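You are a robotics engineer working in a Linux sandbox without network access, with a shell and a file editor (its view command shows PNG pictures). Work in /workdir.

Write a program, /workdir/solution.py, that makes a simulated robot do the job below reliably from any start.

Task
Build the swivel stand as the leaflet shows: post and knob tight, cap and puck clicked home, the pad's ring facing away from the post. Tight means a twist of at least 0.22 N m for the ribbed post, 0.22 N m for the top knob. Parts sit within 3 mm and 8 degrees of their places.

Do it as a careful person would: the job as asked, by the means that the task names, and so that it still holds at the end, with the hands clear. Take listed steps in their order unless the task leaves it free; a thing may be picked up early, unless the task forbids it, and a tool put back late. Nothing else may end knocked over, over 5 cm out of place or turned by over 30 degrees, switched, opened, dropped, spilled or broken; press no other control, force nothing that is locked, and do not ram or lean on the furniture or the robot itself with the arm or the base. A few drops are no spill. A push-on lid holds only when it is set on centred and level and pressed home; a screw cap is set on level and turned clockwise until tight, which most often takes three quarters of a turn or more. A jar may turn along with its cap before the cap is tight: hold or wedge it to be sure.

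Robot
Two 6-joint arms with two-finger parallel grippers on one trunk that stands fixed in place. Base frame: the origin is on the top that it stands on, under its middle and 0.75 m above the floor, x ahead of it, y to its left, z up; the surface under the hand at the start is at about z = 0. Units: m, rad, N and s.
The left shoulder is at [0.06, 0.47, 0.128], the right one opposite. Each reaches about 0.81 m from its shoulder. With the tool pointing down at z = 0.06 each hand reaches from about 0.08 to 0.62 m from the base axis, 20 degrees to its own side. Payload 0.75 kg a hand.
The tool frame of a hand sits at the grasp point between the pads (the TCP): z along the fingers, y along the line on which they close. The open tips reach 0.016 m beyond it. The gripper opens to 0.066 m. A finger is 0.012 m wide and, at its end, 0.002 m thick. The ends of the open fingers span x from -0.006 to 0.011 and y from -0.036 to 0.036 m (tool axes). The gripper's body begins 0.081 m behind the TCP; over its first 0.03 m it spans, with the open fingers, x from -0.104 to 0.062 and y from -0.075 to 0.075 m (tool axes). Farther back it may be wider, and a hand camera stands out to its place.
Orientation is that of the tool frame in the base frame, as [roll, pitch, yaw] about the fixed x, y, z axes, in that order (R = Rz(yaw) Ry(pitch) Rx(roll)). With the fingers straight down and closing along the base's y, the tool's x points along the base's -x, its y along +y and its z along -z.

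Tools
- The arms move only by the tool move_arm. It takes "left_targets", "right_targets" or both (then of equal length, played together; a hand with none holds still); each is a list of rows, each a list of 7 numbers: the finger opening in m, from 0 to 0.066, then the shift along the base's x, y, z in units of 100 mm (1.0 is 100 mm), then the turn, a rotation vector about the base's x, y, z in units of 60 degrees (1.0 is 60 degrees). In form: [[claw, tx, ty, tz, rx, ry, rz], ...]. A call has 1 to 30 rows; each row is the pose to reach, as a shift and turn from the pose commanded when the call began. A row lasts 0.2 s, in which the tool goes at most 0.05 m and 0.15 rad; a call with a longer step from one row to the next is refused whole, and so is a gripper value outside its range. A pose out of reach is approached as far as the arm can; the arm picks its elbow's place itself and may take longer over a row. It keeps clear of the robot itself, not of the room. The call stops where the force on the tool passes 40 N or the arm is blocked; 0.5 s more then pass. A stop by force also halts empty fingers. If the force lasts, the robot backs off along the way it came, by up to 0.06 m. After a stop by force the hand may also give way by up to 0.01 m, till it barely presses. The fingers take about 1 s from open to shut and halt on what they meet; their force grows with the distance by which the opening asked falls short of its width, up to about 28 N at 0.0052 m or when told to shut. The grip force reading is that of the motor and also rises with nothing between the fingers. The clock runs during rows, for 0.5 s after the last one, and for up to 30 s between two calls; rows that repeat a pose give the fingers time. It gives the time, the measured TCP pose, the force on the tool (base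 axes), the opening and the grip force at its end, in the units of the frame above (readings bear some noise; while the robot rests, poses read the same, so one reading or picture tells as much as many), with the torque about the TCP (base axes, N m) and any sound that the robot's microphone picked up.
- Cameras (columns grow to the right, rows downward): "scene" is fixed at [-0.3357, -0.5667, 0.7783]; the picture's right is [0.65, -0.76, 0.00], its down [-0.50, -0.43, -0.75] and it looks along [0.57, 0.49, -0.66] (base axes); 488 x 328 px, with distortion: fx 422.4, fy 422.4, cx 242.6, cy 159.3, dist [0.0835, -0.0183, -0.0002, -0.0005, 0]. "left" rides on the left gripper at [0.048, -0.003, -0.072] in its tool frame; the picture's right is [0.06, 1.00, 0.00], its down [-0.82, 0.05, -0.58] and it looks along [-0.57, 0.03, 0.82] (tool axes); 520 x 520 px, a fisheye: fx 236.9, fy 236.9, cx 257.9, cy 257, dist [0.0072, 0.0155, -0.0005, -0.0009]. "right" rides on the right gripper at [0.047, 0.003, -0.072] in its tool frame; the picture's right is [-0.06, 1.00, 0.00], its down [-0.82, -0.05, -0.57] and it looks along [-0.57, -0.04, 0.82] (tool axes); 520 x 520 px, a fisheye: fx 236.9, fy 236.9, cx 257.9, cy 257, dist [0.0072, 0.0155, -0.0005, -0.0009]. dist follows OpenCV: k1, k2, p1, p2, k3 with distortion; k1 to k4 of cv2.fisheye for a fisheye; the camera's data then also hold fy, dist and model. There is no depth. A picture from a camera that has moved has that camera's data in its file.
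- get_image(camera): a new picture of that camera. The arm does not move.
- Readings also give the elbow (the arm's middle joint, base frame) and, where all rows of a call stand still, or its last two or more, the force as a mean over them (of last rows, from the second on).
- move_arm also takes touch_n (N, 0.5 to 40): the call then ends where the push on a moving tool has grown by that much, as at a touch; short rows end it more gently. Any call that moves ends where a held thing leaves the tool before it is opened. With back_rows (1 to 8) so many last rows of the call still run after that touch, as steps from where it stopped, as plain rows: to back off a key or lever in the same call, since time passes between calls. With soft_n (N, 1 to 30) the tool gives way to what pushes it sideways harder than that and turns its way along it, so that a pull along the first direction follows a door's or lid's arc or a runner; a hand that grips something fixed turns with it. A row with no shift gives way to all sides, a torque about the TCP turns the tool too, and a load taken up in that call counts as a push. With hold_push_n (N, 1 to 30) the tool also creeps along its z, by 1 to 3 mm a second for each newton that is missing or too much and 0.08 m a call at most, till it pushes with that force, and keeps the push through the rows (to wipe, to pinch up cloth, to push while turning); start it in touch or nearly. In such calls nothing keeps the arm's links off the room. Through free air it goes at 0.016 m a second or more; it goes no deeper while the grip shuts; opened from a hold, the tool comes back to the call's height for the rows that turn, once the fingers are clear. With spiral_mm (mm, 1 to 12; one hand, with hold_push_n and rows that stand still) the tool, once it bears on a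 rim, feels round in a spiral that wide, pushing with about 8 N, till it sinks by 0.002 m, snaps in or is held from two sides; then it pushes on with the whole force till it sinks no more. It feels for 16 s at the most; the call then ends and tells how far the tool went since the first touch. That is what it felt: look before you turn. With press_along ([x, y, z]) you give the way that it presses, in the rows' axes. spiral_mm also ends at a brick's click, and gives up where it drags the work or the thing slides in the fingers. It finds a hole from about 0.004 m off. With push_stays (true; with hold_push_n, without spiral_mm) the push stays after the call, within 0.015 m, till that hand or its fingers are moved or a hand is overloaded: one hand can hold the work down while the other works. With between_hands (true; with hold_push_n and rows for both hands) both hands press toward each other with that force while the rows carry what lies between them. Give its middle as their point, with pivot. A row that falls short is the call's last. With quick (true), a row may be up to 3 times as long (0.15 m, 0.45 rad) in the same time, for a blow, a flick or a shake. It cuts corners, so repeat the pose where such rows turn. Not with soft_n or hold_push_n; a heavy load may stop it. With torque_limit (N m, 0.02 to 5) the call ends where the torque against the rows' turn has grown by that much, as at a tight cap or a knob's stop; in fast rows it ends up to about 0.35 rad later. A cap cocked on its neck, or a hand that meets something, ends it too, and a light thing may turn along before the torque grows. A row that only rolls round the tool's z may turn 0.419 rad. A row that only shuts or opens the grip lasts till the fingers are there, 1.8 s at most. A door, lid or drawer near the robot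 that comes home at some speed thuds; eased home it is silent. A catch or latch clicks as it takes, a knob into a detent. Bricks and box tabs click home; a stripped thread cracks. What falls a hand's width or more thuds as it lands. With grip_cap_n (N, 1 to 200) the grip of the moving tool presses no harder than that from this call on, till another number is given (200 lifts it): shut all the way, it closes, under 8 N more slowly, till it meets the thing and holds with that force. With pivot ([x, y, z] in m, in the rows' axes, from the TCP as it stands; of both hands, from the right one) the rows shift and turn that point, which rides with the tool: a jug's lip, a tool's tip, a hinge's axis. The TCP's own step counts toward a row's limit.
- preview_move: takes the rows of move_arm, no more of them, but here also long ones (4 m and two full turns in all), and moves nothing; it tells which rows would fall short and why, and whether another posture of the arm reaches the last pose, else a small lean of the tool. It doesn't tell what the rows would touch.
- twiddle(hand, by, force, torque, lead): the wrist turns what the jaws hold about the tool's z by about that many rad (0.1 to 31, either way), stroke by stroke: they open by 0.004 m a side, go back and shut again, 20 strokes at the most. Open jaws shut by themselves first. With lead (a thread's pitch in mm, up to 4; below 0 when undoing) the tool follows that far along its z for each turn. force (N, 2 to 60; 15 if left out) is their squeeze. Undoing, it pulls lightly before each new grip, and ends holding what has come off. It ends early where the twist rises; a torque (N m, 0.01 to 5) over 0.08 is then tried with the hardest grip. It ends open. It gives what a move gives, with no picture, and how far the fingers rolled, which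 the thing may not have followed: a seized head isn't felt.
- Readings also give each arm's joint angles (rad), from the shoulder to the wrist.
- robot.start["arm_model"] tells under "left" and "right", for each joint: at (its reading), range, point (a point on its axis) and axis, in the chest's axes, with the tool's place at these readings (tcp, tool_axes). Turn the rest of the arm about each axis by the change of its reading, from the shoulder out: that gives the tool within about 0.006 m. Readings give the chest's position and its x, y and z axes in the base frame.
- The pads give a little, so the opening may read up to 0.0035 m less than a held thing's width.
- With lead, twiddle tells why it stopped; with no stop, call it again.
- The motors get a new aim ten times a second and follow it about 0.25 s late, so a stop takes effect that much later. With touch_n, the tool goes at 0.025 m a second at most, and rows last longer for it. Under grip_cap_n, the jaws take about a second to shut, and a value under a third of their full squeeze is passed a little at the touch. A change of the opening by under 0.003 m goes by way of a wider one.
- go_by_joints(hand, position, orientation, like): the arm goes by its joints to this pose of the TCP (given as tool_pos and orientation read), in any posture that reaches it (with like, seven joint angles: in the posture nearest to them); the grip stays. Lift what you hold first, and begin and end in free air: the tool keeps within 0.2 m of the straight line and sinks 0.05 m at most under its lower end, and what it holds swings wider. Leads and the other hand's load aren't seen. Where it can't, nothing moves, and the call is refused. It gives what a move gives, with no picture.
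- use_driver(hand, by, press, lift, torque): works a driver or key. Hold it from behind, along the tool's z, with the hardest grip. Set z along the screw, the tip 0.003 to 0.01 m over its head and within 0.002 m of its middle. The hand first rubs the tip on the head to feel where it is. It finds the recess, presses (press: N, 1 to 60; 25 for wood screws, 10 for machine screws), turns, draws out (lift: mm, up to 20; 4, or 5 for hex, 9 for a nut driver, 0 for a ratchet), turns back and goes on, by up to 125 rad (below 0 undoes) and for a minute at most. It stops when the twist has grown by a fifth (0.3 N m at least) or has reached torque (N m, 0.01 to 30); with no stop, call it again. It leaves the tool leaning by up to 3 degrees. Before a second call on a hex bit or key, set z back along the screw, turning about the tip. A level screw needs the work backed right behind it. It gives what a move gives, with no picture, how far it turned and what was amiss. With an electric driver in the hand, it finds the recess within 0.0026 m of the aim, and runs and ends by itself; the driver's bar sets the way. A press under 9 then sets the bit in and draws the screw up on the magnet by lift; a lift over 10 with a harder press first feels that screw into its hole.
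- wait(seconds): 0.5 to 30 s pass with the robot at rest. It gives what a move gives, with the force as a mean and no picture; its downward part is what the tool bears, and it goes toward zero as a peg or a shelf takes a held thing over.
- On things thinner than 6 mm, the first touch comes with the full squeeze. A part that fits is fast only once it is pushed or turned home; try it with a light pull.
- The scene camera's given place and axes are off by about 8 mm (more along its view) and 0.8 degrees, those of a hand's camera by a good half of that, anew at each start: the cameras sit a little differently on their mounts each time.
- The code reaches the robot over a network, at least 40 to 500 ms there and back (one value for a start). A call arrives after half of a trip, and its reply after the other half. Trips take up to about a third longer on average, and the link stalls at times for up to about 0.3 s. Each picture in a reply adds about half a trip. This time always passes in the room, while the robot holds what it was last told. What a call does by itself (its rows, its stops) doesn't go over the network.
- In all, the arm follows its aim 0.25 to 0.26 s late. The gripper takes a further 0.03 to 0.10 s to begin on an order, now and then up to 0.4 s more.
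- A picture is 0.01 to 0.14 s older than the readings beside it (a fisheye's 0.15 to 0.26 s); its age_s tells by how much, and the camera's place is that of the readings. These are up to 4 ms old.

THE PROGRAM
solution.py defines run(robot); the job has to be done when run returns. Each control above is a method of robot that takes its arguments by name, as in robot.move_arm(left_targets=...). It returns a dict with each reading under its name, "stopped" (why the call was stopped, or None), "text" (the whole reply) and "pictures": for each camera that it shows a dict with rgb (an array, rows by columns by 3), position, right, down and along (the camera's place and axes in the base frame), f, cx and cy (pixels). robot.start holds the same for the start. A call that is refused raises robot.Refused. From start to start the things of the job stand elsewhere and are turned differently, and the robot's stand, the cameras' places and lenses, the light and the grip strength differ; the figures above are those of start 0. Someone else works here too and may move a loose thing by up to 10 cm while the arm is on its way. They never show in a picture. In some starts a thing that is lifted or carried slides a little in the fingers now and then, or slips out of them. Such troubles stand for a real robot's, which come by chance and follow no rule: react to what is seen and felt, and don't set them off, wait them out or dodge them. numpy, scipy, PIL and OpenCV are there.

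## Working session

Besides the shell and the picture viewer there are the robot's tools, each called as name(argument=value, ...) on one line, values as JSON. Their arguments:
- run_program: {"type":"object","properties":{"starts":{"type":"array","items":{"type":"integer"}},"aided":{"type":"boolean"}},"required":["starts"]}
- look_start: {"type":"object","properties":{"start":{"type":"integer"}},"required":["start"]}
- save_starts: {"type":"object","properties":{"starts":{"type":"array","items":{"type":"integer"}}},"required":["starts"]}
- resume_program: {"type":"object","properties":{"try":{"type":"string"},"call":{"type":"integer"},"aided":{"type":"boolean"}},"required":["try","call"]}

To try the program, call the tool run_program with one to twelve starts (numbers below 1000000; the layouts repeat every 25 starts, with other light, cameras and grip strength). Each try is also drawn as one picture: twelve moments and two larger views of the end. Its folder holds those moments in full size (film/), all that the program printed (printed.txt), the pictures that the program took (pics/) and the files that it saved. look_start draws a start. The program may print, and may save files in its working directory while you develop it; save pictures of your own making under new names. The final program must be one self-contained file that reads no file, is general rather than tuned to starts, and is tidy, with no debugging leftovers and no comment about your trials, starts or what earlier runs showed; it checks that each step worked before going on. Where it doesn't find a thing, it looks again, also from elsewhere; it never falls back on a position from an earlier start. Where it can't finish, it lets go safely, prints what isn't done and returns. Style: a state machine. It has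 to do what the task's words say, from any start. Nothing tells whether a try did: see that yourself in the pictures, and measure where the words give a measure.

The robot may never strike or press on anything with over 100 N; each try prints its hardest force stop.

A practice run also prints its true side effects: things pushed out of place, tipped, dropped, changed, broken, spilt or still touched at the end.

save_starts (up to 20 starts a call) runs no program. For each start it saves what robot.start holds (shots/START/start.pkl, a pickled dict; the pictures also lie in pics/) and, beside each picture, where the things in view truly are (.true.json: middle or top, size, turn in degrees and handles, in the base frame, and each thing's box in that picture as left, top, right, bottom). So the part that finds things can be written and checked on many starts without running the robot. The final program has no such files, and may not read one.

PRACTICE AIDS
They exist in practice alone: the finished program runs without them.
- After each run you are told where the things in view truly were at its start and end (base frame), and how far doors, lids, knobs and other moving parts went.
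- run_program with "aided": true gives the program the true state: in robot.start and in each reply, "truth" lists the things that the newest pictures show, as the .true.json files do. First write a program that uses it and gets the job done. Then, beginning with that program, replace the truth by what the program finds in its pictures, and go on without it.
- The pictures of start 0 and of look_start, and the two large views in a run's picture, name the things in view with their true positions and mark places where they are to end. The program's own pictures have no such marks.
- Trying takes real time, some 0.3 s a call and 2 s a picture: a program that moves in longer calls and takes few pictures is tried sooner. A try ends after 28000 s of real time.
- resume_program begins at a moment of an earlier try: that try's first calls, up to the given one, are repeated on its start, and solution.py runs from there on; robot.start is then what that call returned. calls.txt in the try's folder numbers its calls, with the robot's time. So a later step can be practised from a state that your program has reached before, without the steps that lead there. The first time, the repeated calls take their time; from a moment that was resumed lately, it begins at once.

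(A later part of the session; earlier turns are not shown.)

```bash
cd /workdir; cat src/e_world.py; cat tmp/semi.py
```

```text
# ---------------------------------------------------------------- what is known of the scene

TABLE_LOW, TABLE_HIGH = np.array([-0.05, -0.60]), np.array([0.71, 0.61])
DRIFT = np.array([1.0, 1.2, 1.2, 2.5, 2.5, 2.5]) * 1e-3
ARM_PRIOR = np.r_[0.012, 0.012, 0.012, 0.045, 0.03, 0.035, DRIFT, [6 * MM] * 3, 0.004, 0.004, 0]
PINCH = np.array([3.0, 0, 11]) * MM
# How a part may have moved in the fingers between two looks, in the tool's axes.
SLIP = np.array([0.6 * MM, 0.15 * MM, 0.6 * MM, 0.3 * DEG, 1.5 * DEG, 0.3 * DEG])
SEEN = 0.4
SCENERY = ("leaflet", "holder")
FIXTURES = ((np.zeros(2), 0.06), (SHOULDER["left"][:2], 0.112), (SHOULDER["right"][:2], 0.112))


def spread(sideways, yaw=0.0, height=0.0, tilt=0.0):
    """Standard deviations of a pose, from mm and degrees."""
    return np.r_[np.array([sideways, sideways, height]) * MM, np.array([tilt, tilt, yaw]) * DEG]


def covariance(node, sigma):
    """Of a node's unknowns. A body's spread is given in its parent's axes, a held one's about the finger tips."""
    axes = np.eye(len(sigma))
    if isinstance(node, Body):
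        axes = adjoint(inverse(node.local) @ pose(PINCH if isinstance(node.parent, Arm) else node.local[:3, 3]))
    return axes @ np.diag(sigma ** 2) @ axes.T


def strayed(body):
    """Poses on its parent to which a body may have moved a short way, and the spread about each."""
    if isinstance(body.parent, Arm):
        slips = [(0, 0, a) for a in (0, 10, -10, 20, -20)] + [(4, 0, 0), (-4, 0, 0), (0, 4, 0), (0, -4, 0)]
        moves = [pose(PINCH + np.array([x, 0, z]) * MM, ry(a * DEG)) @ pose(-PINCH) for x, z, a in slips]
        return [move @ body.local for move in moves], 4 * SLIP
    if not body.parent:
        shifts = itertools.product((-8 * MM, 0, 8 * MM), (-8 * MM, 0, 8 * MM), [0])
        return [shifted(body.local, shift) for shift in shifts], spread(5, 8)
    if body.kind == "collar":
        return [body.local @ pose(R=rz(a * DEG)) for a in range(0, 360, 10)], spread(0.7, 6, 1, 1)
    if body.kind in ("pad", "link"):
        lean = rx if body.kind == "pad" else ry
        return [body.local @ pose(R=lean(a * DEG)) for a in (0, 3, -3, 7, -7)], spread(0.7, 2, 2, 2)
    return [], None


def on_free_table(points):
    inside = ((points[..., :2] > TABLE_LOW) & (points[..., :2] < TABLE_HIGH)).all(-1)
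    return inside & np.all([norm(points[..., :2] - middle) > radius for middle, radius in FIXTURES], axis=0)


def ground(camera, rays, height):
    """Where rays of the camera meet a level plane."""
    rays = rays @ camera[:3, :3].T
    return camera[:3, 3] + rays * ((height - camera[2, 3]) / np.minimum(rays[..., 2:], -0.05))


def small_blobs(photo):
    """Rays to the middles of the small things that stand free on the table, and their likely heights."""
    count, labels, stats, middles = cv2.connectedComponentsWithStats((photo.clutter > 0.5).astype(np.uint8))
    cut = np.bincount(labels[cv2.erode(photo.free, np.ones((5, 5), np.uint8)) == 0], minlength=count) > 0
    camera, rays = photo.camera, photo.lens.rays(middles)
    places = ground(camera, rays, 7 * MM)
    distance = norm(places - camera[:3, 3])
    size = stats[:, 2:4].max(1) * distance / photo.lens.f
    dark = np.bincount(labels.ravel(), photo.colour[..., 0].ravel()) < 0.85 * stats[:, 4]
    good = (~cut & (size > 0.016) & (size < 0.058) & (stats[:, 4] > 0.4 * stats[:, 2] * stats[:, 3])
            & (distance < 1.8 * camera[2, 3]) & on_free_table(places))
    return rays[good], np.where(dark, 15 * MM, 9 * MM)[good, None]


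class World:
    """The bodies, and one Kalman filter over their poses and the arms' errors."""

    def __init__(self, arms):
        self.arms, self.bodies, self.nodes, self.P, self.last_view = arms, [], [], np.zeros((0, 0)), {}
        for arm in arms:
            self.reset(arm, ARM_PRIOR)

    def reset(self, node, sigma):
        if node not in self.nodes:
            node.slot = slice(len(self.P), len(self.P) + len(sigma))
            self.nodes, self.P = self.nodes + [node], np.pad(self.P, (0, len(sigma)))
        self.P[node.slot], self.P[:, node.slot] = 0, 0
        self.loosen(node, sigma)

    def loosen(self, node, sigma):
        self.P[node.slot, node.slot] += covariance(node, sigma)

    def group(self, body):
        return [other for other in self.bodies if other.rests_on(body)]

    def lumped(self, body):
        """The body and what it carries, as one."""
        solids = [solid.moved(inverse(body.T) @ other.T) for other in self.group(body) for solid in other.solids]
        return Body(body.kind, solids, body.T, dropped=body.dropped)

    def without(self, bodies):
        return [other for other in self.bodies if not any(other.rests_on(body) for body in bodies)]

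    def put(self, body, parent, local, sigma):
        body.parent, body.local = parent, local
        body.missed, body.hunch, body.dropped = False, NO_MATCH, body.dropped and not parent
        if body not in self.bodies:
            self.bodies.append(body)
        self.reset(body, sigma)

    def missed(self):
        return [body for body in self.bodies if body.missed]

    def dropped(self):
        return [body for body in self.bodies if body.dropped]

    def lose(self, body):
        """The body is to be sought on the table; till it is found, the hands keep clear of where it was."""
        fall = body.T[2, 3] if isinstance(body.parent, Arm) else 0
        if body.kind in TOPPLED and (body.parent or is_tilted(body.T)):
            body.dropped = True
        self.put(body, None, shifted(body.T, -fall * UP), spread(4, 4))
        body.missed = True

    def effect(self, node, *posture):
        """The twist of a node, about the base's origin, for each of the filter's unknowns."""
        J = self.effect(node.parent) if node.parent else np.zeros((6, len(self.P)))
        J[:, node.slot] = node.effect(*posture)
        return J

    def correct(self, step):
        for node in self.nodes:
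            node.correct(step[node.slot])

    def step(self, H, g, gone):
        """One Gauss-Newton step of an update that has already gone some way from the prior."""
        step = -np.linalg.solve(np.eye(len(g)) + self.P @ H, self.P @ g + gone)
        self.correct(step)
        return gone + step

    def calibrate(self, photos):
        """Find the arms' errors roughly, so that blobs seen in several photos fall on the same spots."""
        blobs = [small_blobs(photo) for photo in photos]
        source = np.repeat(np.arange(len(photos)), [len(rays) for rays, _ in blobs])
        gone = np.zeros(len(self.P))
        for scale in np.geomspace(30 * MM, 5 * MM, 24):
            places, J = [], []
            for photo, (rays, heights) in zip(photos, blobs):
                camera, effect = photo.camera, self.effect(photo.arm, photo.q)
                for place in ground(camera, rays, heights):
                    sight = place - camera[:3, 3]
                    places.append(place[:2])
                    J.append(np.c_[np.eye(2), -sight[:2] / sight[2]] @ np.c_[np.eye(3), -skew(place)] @ effect)
            places, J = np.array(places), np.array(J)
            pairs = (source[:, None] != source) / (1 + (norm(places[:, None] - places) / scale) ** 2) ** 3
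            pairs /= np.sqrt(np.outer(1 + pairs.sum(1), 1 + pairs.sum(1))) * (scale / 7) ** 2
            coupling = np.diag(pairs.sum(1)) - pairs
            H = sum(J[:, k].T @ coupling @ J[:, k] for k in (0, 1))
            gone = self.step(H, sum(J[:, k].T @ coupling @ places[:, k] for k in (0, 1)), gone)
        self.P = np.linalg.solve(np.eye(len(H)) + self.P @ H / 16, self.P)

    def forget(self, slot, kept, C):
        """Keep only a share of what is known of some unknowns, whose covariance is C when nothing is."""
        self.P[slot] *= kept
        self.P[:, slot] *= kept
        self.P[slot, slot] += C * (1 - kept ** 2)

    def wander(self, photo):
        """The part of an arm's error that hangs on its posture is forgotten as the arm moves on."""
        arm = photo.arm
        kept = 0.97 * np.exp(-norm(photo.q - self.last_view.get(arm, np.inf)) / 0.4)
        self.forget(slice(arm.slot.start + 6, arm.slot.start + 12), kept, np.diag(DRIFT ** 2))
        arm.correct(np.r_[np.zeros(6), (kept - 1) * arm.drift, np.zeros(6)])
        self.last_view[arm] = photo.q

    def rattle(self, body, seat, play, kept=0.8):
        """The body may have moved within its play about its seat."""
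        self.forget(body.slot, kept, covariance(body, play))
        body.local = nudged(seat, kept * twist_between(seat, body.local))

    def align(self, photos, doubtful):
        """Move everything onto the edges of the bodies not in doubt; gives the way gone, its weight and the views."""
        gone, present = np.zeros(len(self.P)), self.without(self.missed())
        for reach in (8, 4, 2):
            views = {photo: find_edges(photo, present, present, reach) for photo in photos}
            for _ in range(3):
                H, g = self.evidence(views, self.without(doubtful + self.missed()), reach / 2)
                gone = self.step(H, g, gone)
        return gone, H, views

    def absorb(self, photos, guesses=None, doubted=None):
        """Update everything from photos of one moment; gives the agreement of each body together with what it
        carries. Guesses are further poses to try for bodies that are doubted or don't look as expected."""
        for photo in photos:
            self.wander(photo)
        gone, H, views = self.align(photos, [])
        present = [body for body in self.without(self.missed()) if body.kind not in SCENERY]
        plain = [body for body in present if isinstance(body.parent, Arm)
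                 or any(photo.shows_plainly(self.group(body)) for photo in photos)]
        guesses = {body: strayed(body) for body in plain} | (guesses or {})
        suspects = [body for body in present if body in guesses and guesses[body][0]
                    and (body is doubted or agreement(views, self.group(body)) < 0.58)]
        if suspects:
            self.correct(-gone)
            gone = self.align(photos, suspects)[0]
            absent = [body for body in suspects if self.refit(photos, body, *guesses[body]) < 0.3]
            self.correct(-gone)
            gone, H, views = self.align(photos, absent)
        self.P = np.linalg.solve(np.eye(len(H)) + self.P @ H, self.P)
        self.P = (self.P + self.P.T) / 2
        seen = {body: agreement(views, self.group(body)) for body in present}
        for body in plain:
            body.missed = not body.parent and agreement(views, self.group(body), least=20) < 0.25
        trace_photo(views, seen)  # DEV
        return {body: seen.get(body, 0.0) for body in self.bodies}

    def refit(self, photos, body, starts, sigma):
        """Fit a body and what it carries to the photos from each start, and move it if one of them does clearly
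        better than its present pose. Gives the best agreement."""
        group, present, fits = self.group(body), body.local, []
        near = [other for other in self.without(self.missed()) if norm(other.T[:2, 3] - body.T[:2, 3]) < 0.15]
        for start in [present] + starts:
            body.local = start
            prior = self.P[body.slot, body.slot] if start is present else covariance(body, sigma)
            gone = np.zeros(6)
            for reach in (10, 5, 2):
                views = {photo: find_edges(photo, group, near, reach) for photo in photos}
                for _ in range(2):
                    H, g = self.evidence(views, group, reach / 2)
                    step = -np.linalg.solve(np.eye(6) + prior @ H[body.slot, body.slot], prior @ g[body.slot] + gone)
                    body.correct(step)
                    gone += step
            tipped = norm(twist_between(present, body.local)[3:]) * isinstance(body.parent, Arm)
            fits.append((agreement(views, group, least=0) - 0.4 * tipped, body.local))
        score, best = max(fits, key=lambda fit: fit[0])
        body.local = present
        if 1 - score > 0.8 * (1 - max(SEEN, fits[0][0])):
            return fits[0][0]
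        note("      refit", body.kind, fits[0][0], score, twist_between(present, best) * 1e3)  # DEV
        self.put(body, body.parent, best, sigma / 2)
        return score

    def evidence(self, views, bodies, scale):
        H, g = np.zeros_like(self.P), np.zeros(len(self.P))
        for photo, edges in views.items():
            camera, camera_effect = photo.camera, self.effect(photo.arm, photo.q)
            for body in bodies:
                outline, T = edges[body], body.T
                if len(outline.points) > 5:
                    A = adjoint(pose(-T[:3, 3])) @ (self.effect(body) - camera_effect)
                    own_H, own_g = outline.normal_equations(camera, T, scale)
                    soften = np.linalg.inv(np.eye(6) + own_H @ outline.bias(camera, T, photo.lens.f))
                    H, g = H + A.T @ soften @ own_H @ A, g + A.T @ soften @ own_g
        return H, g
"replay a clean run from its pictures: semi.py 035_start179 last [first_to_print]"
import sys; sys.path.insert(0,'/workdir/tmp')
from x7 import *
class End(Exception): pass
def play(a,rows):
    for aim in rows: a.q=np.clip(a.q,aim-SLACK,aim+SLACK)
    a.aim=np.array(rows[-1]); a.T=a.true_pose(a.q); m=JOB[0].move; a.width=a.opening or m.grip.width*MM-0.4*MM
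    a.reply={a.hand+'_force':[0,0,0],a.hand+'_torque':[0,0,0.1]}; a.bias[:]=0; a.slack=SLACK.copy()
def pose_at(R,a,f): return joints_for(a.hand,campose(json.load(open(f[:-3]+'json')))@inverse(R.given[a.hand]))
def set_q(a,q): a.aim=a.aim+q-a.q; a.q=q; a.T=a.true_pose(q)
def photograph(a):
    R=a.robot; rest=[x for x in R.F if x[0]>R.n]; k=next(i for i,x in enumerate(rest) if a.hand in x[1])
    if k: print('DESYNC skipped',[x[0] for x in rest[:k]])
    R.n,R.f=rest[k]; set_q(a,pose_at(R,a,R.f))
    if R.n>LAST[0]: raise End
    b=JOB[0].mate(a)
    if rest[k+1:] and rest[k+1][0]==R.n+1 and b.hand in rest[k+1][1]: set_q(b,pose_at(R,b,rest[k+1][1]))
    return Photo(R.get_image(a.hand)['pictures'][a.hand]['rgb'],a)
def stroke(J,a,last,running):
    R=a.robot; q=pose_at(R,a,next(f for n,f in R.F if n>R.n and a.hand in f)); T=a.true_pose(q)
    N=[n for n,f in R.F if n>R.n]
    if N[3]!=N[2]+1: return 0.5
    set_q(a,a.joints(pose(T[:3,3],a.T[:3,:3]))); dev.note('   yaw',*[yaw_of(J.part(k).T)/DEG for k in('plate','collar')])
Fitter.stroke=stroke; old_click=Job.click
def click(J): J.sounds.append('snap'); return old_click(J)
Job.click=click; Arm.press=lambda a,f: None
old_plan=Fitter.plan_move
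def plan_move(J,body,goals,step=None):
    R=J.arms[0].robot; f=next((f for n,f in R.F if n>R.n),''); arms=J.arms; m=old_plan(J,body,goals,step)
    if m and step and m.arm.hand not in f: J.arms=[a for a in arms if a.hand in f]; m=old_plan(J,body,goals,step) or m; J.arms=arms
    return m
Fitter.plan_move=plan_move
Arm.play=play; Arm.photograph=photograph; Arm.anchor=lambda a: None; JOB=[None]; LAST=[1e9]; FIRST=[0]
plain=dev.note; dev.note=lambda *a: plain(*a) if ROBOT[0].n>=FIRST[0] or a[0] in('pick','SETBACK') else None
def ck(J,tag):
    if not J.overview: pickle.dump(J,open(f'/workdir/tmp/semi/{NAME[0]}_{ROBOT[0].n}_{tag}.pkl','wb'))
NAME=['']; os.makedirs('/workdir/tmp/semi',exist_ok=True)
def load(name):
    J=JOB[0]=pickle.load(open(f'/workdir/tmp/semi/{name}.pkl','rb')); ROBOT[:]=[J.arms[0].robot]; return J
if __name__=='__main__':
    LAST[0]=int(sys.argv[2]); FIRST[0]=int((sys.argv+[0])[3])
    if 'start' in sys.argv[1]: R=Pics(sys.argv[1]); ROBOT[:]=[R]; J=JOB[0]=Job(R); state=J.survey; NAME[0]=sys.argv[1][-3:]; dev.checkpoint=ck
    else: J=load(sys.argv[1]); state=getattr(J,sys.argv[1].split('_')[-1])
    try: J.work(state)
    except End: pass
```

```bash
cd /workdir; cat src/a_base.py src/g_plan.py
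```

```text
"""Builds the swivel stand as its leaflet shows.

The parts are found in the hand cameras' pictures by their outlines. One filter keeps their poses together with the
errors of the arms, and every photo corrects it. One hand fits a part while the other watches from the side.

The states (class Job):
    survey -> plan -> take -> fit -> (tighten | click) -> let_go -> check -> plan ... -> finish
    tell_ring, tell_puck    settle which way the pad's ring faces, and which of the discs is the puck
    search, inspect         find a part that is missed, and see how a dropped one lies
    put_down, put_back      set a part aside, or down for a new grip
    recover                 follows any setback: it gets the hands clear and looks again
"""
import itertools
import re
from dataclasses import dataclass, replace
from functools import cached_property, lru_cache

import cv2
import numpy as np
from scipy.optimize import linear_sum_assignment
from scipy.spatial.transform import Rotation

MM = 1e-3
DEG = np.pi / 180
HANDS = ("left", "right")
OPEN = 0.066
UP = np.array([0.0, 0.0, 1.0])
DOWN = np.diag([-1.0, 1.0, -1.0])


# ---------------------------------------------------------------- poses

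def rx(a):
    c, s = np.cos(a), np.sin(a)
    return np.array([[1.0, 0, 0], [0, c, -s], [0, s, c]])


def ry(a):
    c, s = np.cos(a), np.sin(a)
    return np.array([[c, 0, s], [0, 1.0, 0], [-s, 0, c]])


def rz(a):
    c, s = np.cos(a), np.sin(a)
    return np.array([[c, -s, 0], [s, c, 0], [0, 0, 1.0]])


def turn(vector):
    return cv2.Rodrigues(np.array(vector, float))[0]


def turn_vector(R):
    return Rotation.from_matrix(R).as_rotvec()


def pose(p=(0, 0, 0), R=None):
    T = np.eye(4)
    T[:3, 3] = p
    if R is not None:
        T[:3, :3] = R
    return T


def inverse(T):
    return pose(-T[:3, 3] @ T[:3, :3], T[:3, :3].T)


def apply(T, points):
    return np.asarray(points) @ T[:3, :3].T + T[:3, 3]


def shifted(T, shift):
    return pose(T[:3, 3] + shift, T[:3, :3])


def nudged(T, twist):
    """T shifted by twist[:3] and turned about its own origin by twist[3:], in base axes."""
    return pose(T[:3, 3] + twist[:3], turn(twist[3:]) @ T[:3, :3])


def twist_between(A, B):
    """The twist that nudges A onto B."""
    return np.r_[B[:3, 3] - A[:3, 3], turn_vector(B[:3, :3] @ A[:3, :3].T)]


def skew(v):
    return np.array([[0.0, -v[2], v[1]], [v[2], 0, -v[0]], [-v[1], v[0], 0]])


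def adjoint(T):
    """Turns a twist in the frame T into one about the base's origin."""
    A = np.kron(np.eye(2), T[:3, :3])
    A[:3, 3:] = skew(T[:3, 3]) @ T[:3, :3]
    return A


def yaw_of(T):
    return np.arctan2(T[1, 0] - T[0, 1], T[0, 0] + T[1, 1])


def tilt_of(T):
    return np.arccos(np.clip(T[2, 2], -1, 1))


def is_tilted(T):
    return tilt_of(T) > 5 * DEG


def has_toppled(T):
    return tilt_of(T) > 45 * DEG


def wrap(a, period=2 * np.pi):
    return (a + period / 2) % period - period / 2


def norm(v):
    return np.sqrt((np.asarray(v) ** 2).sum(-1))


def unit(v):
    return v / np.maximum(norm(v), 1e-12)[..., None]


def cross(a, b):
    return a[..., [1, 2, 0]] * b[..., [2, 0, 1]] - a[..., [2, 0, 1]] * b[..., [1, 2, 0]]


# ---------------------------------------------------------------- kinematics

SIDE = {"left": -1.0, "right": 1.0}
SHOULDER = {"left": np.array([0.06, 0.47, 0.128]), "right": np.array([0.06, -0.47, 0.128])}
UPPER_ARM, FOREARM, WRIST_TO_TCP, ELBOW_SET = 0.30588, 0.3, 0.19974, 0.1959
JOINT_MIN = np.array([-2.9, -1.7, 0.42, -1.5, 0.4, -2.97])
JOINT_MAX = np.array([2.9, 1.17, 3.02, 1.5, 2.14, 2.97])


def joint_axes(hand, q):
    """The tool pose, and each joint's axis and a point on it."""
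    s, shoulder = SIDE[hand], SHOULDER[hand]
    waist = rz(s * q[0])
    elbow = shoulder + (waist @ ry(q[1] + ELBOW_SET))[:, 2] * UPPER_ARM
    forearm = waist @ ry(q[1] + q[2]) @ rz(s * q[3])
    wrist = elbow + forearm[:, 2] * FOREARM
    R = forearm @ ry(q[4]) @ rz(s * q[5])
    axes = np.array([s * UP, waist[:, 1], waist[:, 1], s * forearm[:, 2], forearm[:, 1], s * R[:, 2]])
    return pose(wrist + R[:, 2] * WRIST_TO_TCP, R), axes, np.array([shoulder] * 2 + [elbow] + [wrist] * 3)


def forward(hand, q):
    return joint_axes(hand, q)[0]


def jacobian(hand, q):
    T, axes, points = joint_axes(hand, q)
    return np.vstack([cross(axes, T[:3, 3] - points).T, axes.T])


def joints_for(hand, T):
    """Elbow-up joint angles; the elbow is straight where T is too far away."""
    s = SIDE[hand]
    wrist = T[:3, 3] - T[:3, 2] * WRIST_TO_TCP - SHOULDER[hand]
    heading = np.arctan2(wrist[1], wrist[0])
    span = np.clip(norm(wrist), 0.02, UPPER_ARM + FOREARM - 1e-6)
    slope = np.arctan2(norm(wrist[:2]), wrist[2])
    upper = slope - np.arccos((UPPER_ARM ** 2 + span ** 2 - FOREARM ** 2) / (2 * UPPER_ARM * span)) - ELBOW_SET
    fore = slope + np.arccos((FOREARM ** 2 + span ** 2 - UPPER_ARM ** 2) / (2 * FOREARM * span))
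    M = (rz(heading) @ ry(fore)).T @ T[:3, :3]
    return np.array([s * heading, upper, fore - upper, s * np.arctan2(M[1, 2], M[0, 2]),
                     np.arccos(np.clip(M[2, 2], -1, 1)), s * np.arctan2(M[2, 1], -M[2, 0])])


# ---------------------------------------------------------------- the leaflet's steps

ANY_TURN = tuple(range(0, 360, 15))
LEANS = (0, 10, -10, 20, -20, 30, -30, 40, -40)


@dataclass(frozen=True)
class Grip:
    """How a part is held: the finger tips' place on it and its width there (mm), and the hand's headings.
    Some grips will only do for carrying it, not for fitting it. Axes tell which way is up on a toppled part."""
    tips: tuple
    width: float
    headings: tuple = ANY_TURN
    most_lean: float = 40
    fits: bool = True
    axes: np.ndarray = None

    @property
    def opening(self):
        return min(OPEN, (self.width + 20) * MM)

    def tool(self, heading, lean, screw=False):
        """The tool's pose in the part's frame; what is to be screwed is held on the wrist's axis."""
        rise = 5 * (np.cos(lean * DEG) + abs(np.sin(lean * DEG)))
        pinch = pose(rise * MM * UP, rz(heading * DEG) @ ry(-lean * DEG) @ DOWN)
        return pose(np.array(self.tips) * MM, self.axes) @ pinch @ pose((0 if screw else -3 * MM, 0, -11 * MM))


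GRIPS = {
    "plate": [Grip((0, 0, 26), 21.5)], "slug": [Grip((0, 0, 6.5), 27)], "cover": [Grip((0, 0, 27), 40, most_lean=30)],
    "trim": [Grip((0, 0, 2), 41)], "post": [Grip((0, 0, 20), 38)], "glide": [Grip((0, 0, 2), 38)],
    "knob": [Grip((0, 0, 4), 37.5)], "cradle": [Grip((0, 0, 16), 35.5)], "puck": [Grip((0, 0, 5.5), 27.5)],
    "cap": [Grip((0, 0, 2.5), 17.5)], "pad": [Grip((0, 0, 103), 7.5, (0, 180))],
    "socket": [Grip((0, 0, 22), 20, (0, 180)), Grip((0, 0, 22), 31.5, (90, 270))],
    "link": [Grip((0, 0, 4), 21, (0, 180))] + [Grip((x, 0, 4), 17, (0, 180), fits=False) for x in (-45, -72)],
    "collar": [Grip((0, 0, 6), 47, (5, 95, 185, 275)), Grip((*ROUND_PIN, 2), 21.5, (50, 230), fits=False),
               Grip((*SQUARE_PIN, 2), 21.5, (140, 320), fits=False)],
}
# The stand is carried by the topmost thing that is fixed to its plate, once the named part is on.
STAND_GRIPS = {"knob": Grip((0, 0, 127), 37.5), "post": Grip((0, 0, 123), 6.5), "cover": Grip((0, 0, 49), 6.5)}


def hinge_of(T):
    """The axis, of a part's own, about which it has tilted."""
    lean = cross(T[2, :3], UP)
    return unit(lean) if norm(lean) > 0.1 else np.array([0.0, 1.0, 0.0])


def toppled_grip(body):
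    """A grip along the hinge, far enough from the end on which the part stands before or after it is tipped."""
    solid, up, hinge = body.solids[0], body.T[2, :3], hinge_of(body.T)
    middle, top = (solid.low + solid.high) / 2 / MM, body.corners[:, 2].max() / MM
    pinch = min(middle, top - 9) if up[2] < -0.5 else max(middle, 9)
    return Grip(pinch * UP - 7 * up, 2 * norm(solid.half * hinge[:2]) / MM, (0, 180), fits=False,
                axes=np.c_[cross(hinge, up), hinge, up])


def tipped(solids, T, angle):
    """The pose T of a part on the table, tilted back about its hinge."""
    return shifted(on_table(solids, T[:3, :3] @ turn(-angle * hinge_of(T))), place_of(solids, T))


@dataclass(eq=False)
class Step:
    """A part goes onto its carrier from above. Sizes in mm: its seat there, and the heights above the seat
    at which it has to find its way onto a pin or into a hole. A frail carrier must not be pushed on. A lopsided
    part that slips out too early hangs on its pin and sags by some degrees."""
    name: str
    kind: str
    carrier: str
    seat: tuple
    entries: tuple
    turns: tuple = ANY_TURN
    fixing: str = "rests"
    frail: bool = False
    sag: float = 0
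    body: Body = None
    done: bool = False
    moves: int = 0
    setbacks: int = 0
    silent_presses: int = 0

    def nearest_seat(self, local):
        """The right pose on the carrier that is nearest to the given one."""
        yaws = [yaw_of(local)] if self.turns == ANY_TURN else np.array(self.turns) * DEG
        return pose(np.array(self.seat) * MM, rz(min(yaws, key=lambda yaw: abs(wrap(yaw - yaw_of(local))))))

    def sits(self, above=2.5):
        """Whether the part is square on its seat, or at most that many mm above it."""
        if not (self.body and self.body.parent and self.body.parent.kind == self.carrier):
            return False
        error = twist_between(self.nearest_seat(self.body.local), self.body.local)
        return norm(error[:2]) < 2.5 * MM and error[2] < above * MM and norm(error[3:]) < 7 * DEG


def leaflet_steps():
    return [Step(f"slug {k + 1}", "slug", "plate", (*at, 8), (4.5,)) for k, at in enumerate(POCKETS)] + [
        Step("cover", "cover", "plate", (0, 0, 5), (55, 24)),
        Step("trim ring", "trim", "plate", (0, 0, 39), (21, 6.5)),
        Step("post", "post", "plate", (0, 0, 47), (13,), fixing="screws"),
        Step("lower glide ring", "glide", "post", (0, 0, 40), (46, 32)),
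        Step("collar", "collar", "post", (0, 0, 48), (38, 24), sag=22),
        Step("upper glide ring", "glide", "post", (0, 0, 66), (20, 6)),
        Step("knob", "knob", "post", (0, 0, 73.7), (12.5,), fixing="screws"),
        Step("cradle", "cradle", "collar", (*ROUND_PIN, 10), (13,)),
        Step("link", "link", "collar", (*SQUARE_PIN, 10.3), (24, 15), turns=(0,), sag=-15),
        Step("puck", "puck", "cradle", (0, 0, 21.5), (4,), fixing="clicks"),
        Step("cap", "cap", "collar", (*SQUARE_PIN, 26.3), (8,), fixing="clicks"),
        Step("socket", "socket", "link", (*LINK_PIN, 16), (11,), turns=(0, 180), frail=True),
        Step("pad", "pad", "socket", (0, 0, 14), (22, 12), turns=(0,), frail=True)]


PAD_IN_HOLDER = Step("pad", "pad", "holder", (0, 0, 7), (21,), turns=(0, 180))


# ---------------------------------------------------------------- keeping clear of things

WALL_X, WALL_Y = 0.705, 0.612
PASSING, CLOSE = 14 * MM, 2.5 * MM


def lattice(low, high, step):
    """Points on the surface of a box, from mm."""
    axes = [np.linspace(a, b, int(np.ceil((b - a) / step)) + 1) for a, b in zip(low, high)]
    points = np.array(list(itertools.product(*axes)))
    return points[(np.isclose(points, low) | np.isclose(points, high)).any(1)] * MM


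HAND_BODY = np.vstack([lattice((-45, -80, -125), (66, 80, -76), 23), lattice((30, -22, -76), (72, 22, -54), 22),
                       lattice((-107, -40, -100), (-45, 40, -78), 23), lattice((-130, -40, -160), (-45, 40, -108), 28),
                       lattice((-50, -50, -250), (50, 50, -150), 50)])
FINGER_BODY = np.array([(x, y, 16 - back) for back in (0, 5, 11, 18, 26, 36, 48, 62, 78)
                        for x in np.linspace(-1.5 - 0.37 * back, 9 + 0.22 * back, 3)
                        for y in (0, min(2.5 + 0.47 * back, 40))]) * MM


@lru_cache
def hand_points(opening):
    return np.vstack([HAND_BODY] + [finger_points(FINGER_BODY, opening, side) for side in (1, -1)])


def surface_points(solids):
    return np.vstack([s.points(np.c_[rim, np.full(len(rim), level), np.zeros(len(rim))])[0]
                      for s in solids for rim in [s.rim(0.012)] for level in (0, 1)])


def clearance(points, bodies, far=0.05):
    """The least distance from the points to the bodies, the walls, the mast and the arms' feet."""
    least = min(far, WALL_X - points[:, 0].max(), WALL_Y - points[:, 1].max())
    low, high = points.min(0) - far, points.max(0) + far
    for body in bodies + FURNITURE:
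        T = body.T
        box_corners = apply(T, body.corners)
        first, last = box_corners.min(0), box_corners.max(0)
        if (first < high).all() and (last > low).all():
            near = points[((points > first - far) & (points < last + far)).all(1)]
            for solid in body.solids:
                least = solid.distance(apply(inverse(T @ solid.frame), near)).min(initial=least)
    return least


FURNITURE = [Body("mast", [disc(56, 0, 30, DARK), disc(32, 0, 1000, DARK)], pose())] + [
    Body("foot", [box((102, 102), 75, 0, 20, DARK), disc(72, 0, 170, DARK)], pose(SHOULDER[hand] * [1, 1, 0]))
    for hand in HANDS]


def posture_margin(arm, q):
    """Below zero where a joint is beyond its limit or the upper arm leans back too near the wall."""
    corner = SHOULDER[arm.hand] + rz(SIDE[arm.hand] * q[0])[:, 0] * 0.3 * np.sin(q[1])
    return min((q - JOINT_MIN).min(), (JOINT_MAX - q).min(), 10 * (WALL_Y - 0.065 - corner[1]))


def pose_cost(arm, T, rise, points, obstacles, reserve=1.0):
    """How awkward it is to come down from that far above onto the pose T; infinite where it can't be done
    with some reach and room in reserve."""
    postures = [arm.joints(shifted(T, height * UP)) for height in (0, rise)]
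    margin = min(posture_margin(arm, q) for q in postures)
    if margin < 0.06 * min(reserve, 1):
        return np.inf
    swept = np.array([apply(T, points) + height * UP for height in np.arange(0, rise + 0.01, 0.015)])
    is_tip = points[:, 2] > -3 * MM
    tips, rest = (clearance(np.vstack(swept[:, chosen]), obstacles, 0.02) for chosen in (is_tip, ~is_tip))
    if min(tips, rest) < CLOSE * reserve or swept[..., 2].min() < 0:
        return np.inf
    return (0.25 * abs(postures[0][5]) + abs(postures[0][3]) + 6 * max(0, 0.35 - margin)
            + 120 * max(0, 0.01 - tips) + 1e4 * (0.02 - rest) ** 2)


def viewpoint(arm, place, across, hands, bodies):
    """A pose from which the arm's camera sees the place well against the table, looking square to the vector
    across and clear of the other hand at each of its stations; None if there is none."""
    spots = place + np.array(list(itertools.product((-15, 15), (-15, 15), (-10, 25)))) * MM
    ahead, points, best, least = place - SHOULDER[arm.hand], hand_points(OPEN), None, np.inf
    for distance, swing, slope in itertools.product(np.arange(0.15, 0.34, 0.03), range(-75, 76, 15), (20, 35)):
        facing = rz(np.arctan2(ahead[1], ahead[0]) + swing * DEG)
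        eye = place - distance * (facing @ ry(slope * DEG))[:, 0]
        cost = 20 * distance + 0.01 * (slope + abs(swing)) + (facing[:, 0] @ across) ** 2
        if cost < least:
            hidden = cast(bodies, eye, unit(spots - eye))[0] < norm(spots - eye) - 0.04
            cost += 3 * hidden.mean() + 1.5 * (1 - on_free_table(ground(pose(eye), unit(spots - eye), 0)).mean())
        for lean, roll in itertools.product((10, 25, 40), range(-90, 91, 30)) if cost < least else ():
            T = pose(eye, facing @ ry(-lean * DEG) @ DOWN @ rz(roll * DEG)) @ pose(-arm.mount[:3, 3])
            sights = unit(apply(inverse(T @ arm.mount), np.vstack([spots, place * [1, 1, 0]])))
            shown = sample(arm.view, arm.lens.project(sights), cv2.INTER_NEAREST) * (sights[:, 2] > 0.5)
            total = cost + 6 * (1 - shown.mean()) + 3 * (1 - sights[:, 2].mean())
            promising = shown.mean() > 0.7 and total < least and arm.joints(T)[0] < 1.6
            if promising and clearance(apply(T, points), hands) > 0.035:
                total += 0.5 * pose_cost(arm, shifted(T, -0.02 * UP), 0.06, points, bodies, 8)
                if total < least:
                    best, least = T, total
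    return best


def hand_pose(hand, x, y, z, heading, lean=0):
    """A pose of the left hand with the fingers down, or its mirror image for the right."""
    return pose((x, -SIDE[hand] * y, z), rz(-SIDE[hand] * heading * DEG) @ ry(-lean * DEG) @ DOWN)


def find_route(arm, goal, points, obstacles, floor):
    """Joint angles along a way to the goal on which the points of the hand stay clear, or None. Ways that
    cross the table above the height floor are preferred."""
    start, dice = arm.T, np.random.default_rng(0)
    wanted = min([PASSING] + [clearance(apply(T, points), obstacles) - MM for T in (start, goal)])
    least_margin = min(0, posture_margin(arm, arm.q) - 0.002)

    def raised(T, height):
        return shifted(T, max(0, height - T[2, 3]) * UP)

    def detour():
        share, bearing, reach = dice.uniform(), dice.uniform(0, 1.5), dice.uniform(0.28, 0.48)
        x, y, _ = SHOULDER["left"] + reach * rz(-bearing)[:, 0]
        via = hand_pose(arm.hand, x, y, dice.uniform(0.08, 0.3), -bearing / DEG)
        roll = SIDE[arm.hand] * (share * arm.q[5] + (1 - share) * arm.joints(goal)[5])
        return [shifted(start, dice.choice([0, 0.04, 0.1]) * UP), via @ pose(R=rz(roll)),
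                shifted(goal, dice.choice([0, 0.04, 0.1]) * UP), goal]

    def length(way):
        places = np.array([T[:3, 3] for T in [start] + way])
        legs, too_low = np.diff(places, axis=0), np.minimum(places[1:, 2], places[:-1, 2]) < floor + hang
        return norm(legs).sum() + 0.05 * len(way) + (too_low & (norm(legs[:, :2]) > 0.03)).any()

    lowest = apply(start, points)[:, 2].min()
    hang = start[2, 3] - lowest
    ways = [[raised(start, z), raised(goal, z), goal] for z in np.arange(min(start[2, 3], goal[2, 3]), 0.32, 0.02)]
    for way in sorted(ways + [detour() for _ in range(250)], key=length):
        path = [arm.q]
        for T in way:
            path += arm.line(path[-1], T)
        if min(posture_margin(arm, q) for q in path) >= least_margin:
            swept = np.vstack([apply(arm.true_pose(q), points) for q in path])
            if swept[:, 2].min() > min(0.008, lowest - MM) and clearance(swept, obstacles, PASSING) >= wanted:
                return path[1:]
    return None
```

```bash
cd /workdir; export OPENBLAS_NUM_THREADS=1; python tmp/endv.py 035; ls tmp/semi | head -50; tail -n 5 tmp/s178.txt; tail -n 5 tmp/s166.txt
```

```text
179_119_plan.pkl
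179_128_fit.pkl
179_147_plan.pkl
179_156_fit.pkl
179_190_plan.pkl
179_199_fit.pkl
179_223_plan.pkl
179_233_fit.pkl
179_265_fit.pkl
179_274_plan.pkl
179_282_fit.pkl
179_45_plan.pkl
179_66_plan.pkl
179_86_plan.pkl
179_95_fit.pkl
[45]    search [('plate', 0.9), ('cover', 0.96), ('slug', 0.97), ('slug', 0.95), ('slug', 0.91), ('slug', 0.93), ('trim', 0.84), ('glide', 0.89), ('glide', 0.82), ('puck', 0.87), ('cap', 0.87), ('knob', 0.92)]
[45]    search [('plate', 0.95), ('cover', 0.87), ('slug', 0.95), ('slug', 0.94), ('slug', 0.86), ('slug', 0.72), ('trim', 0.87), ('glide', 0.84), ('glide', 0.83), ('puck', 0.55), ('cap', 0.79), ('knob', 0.79)]
```

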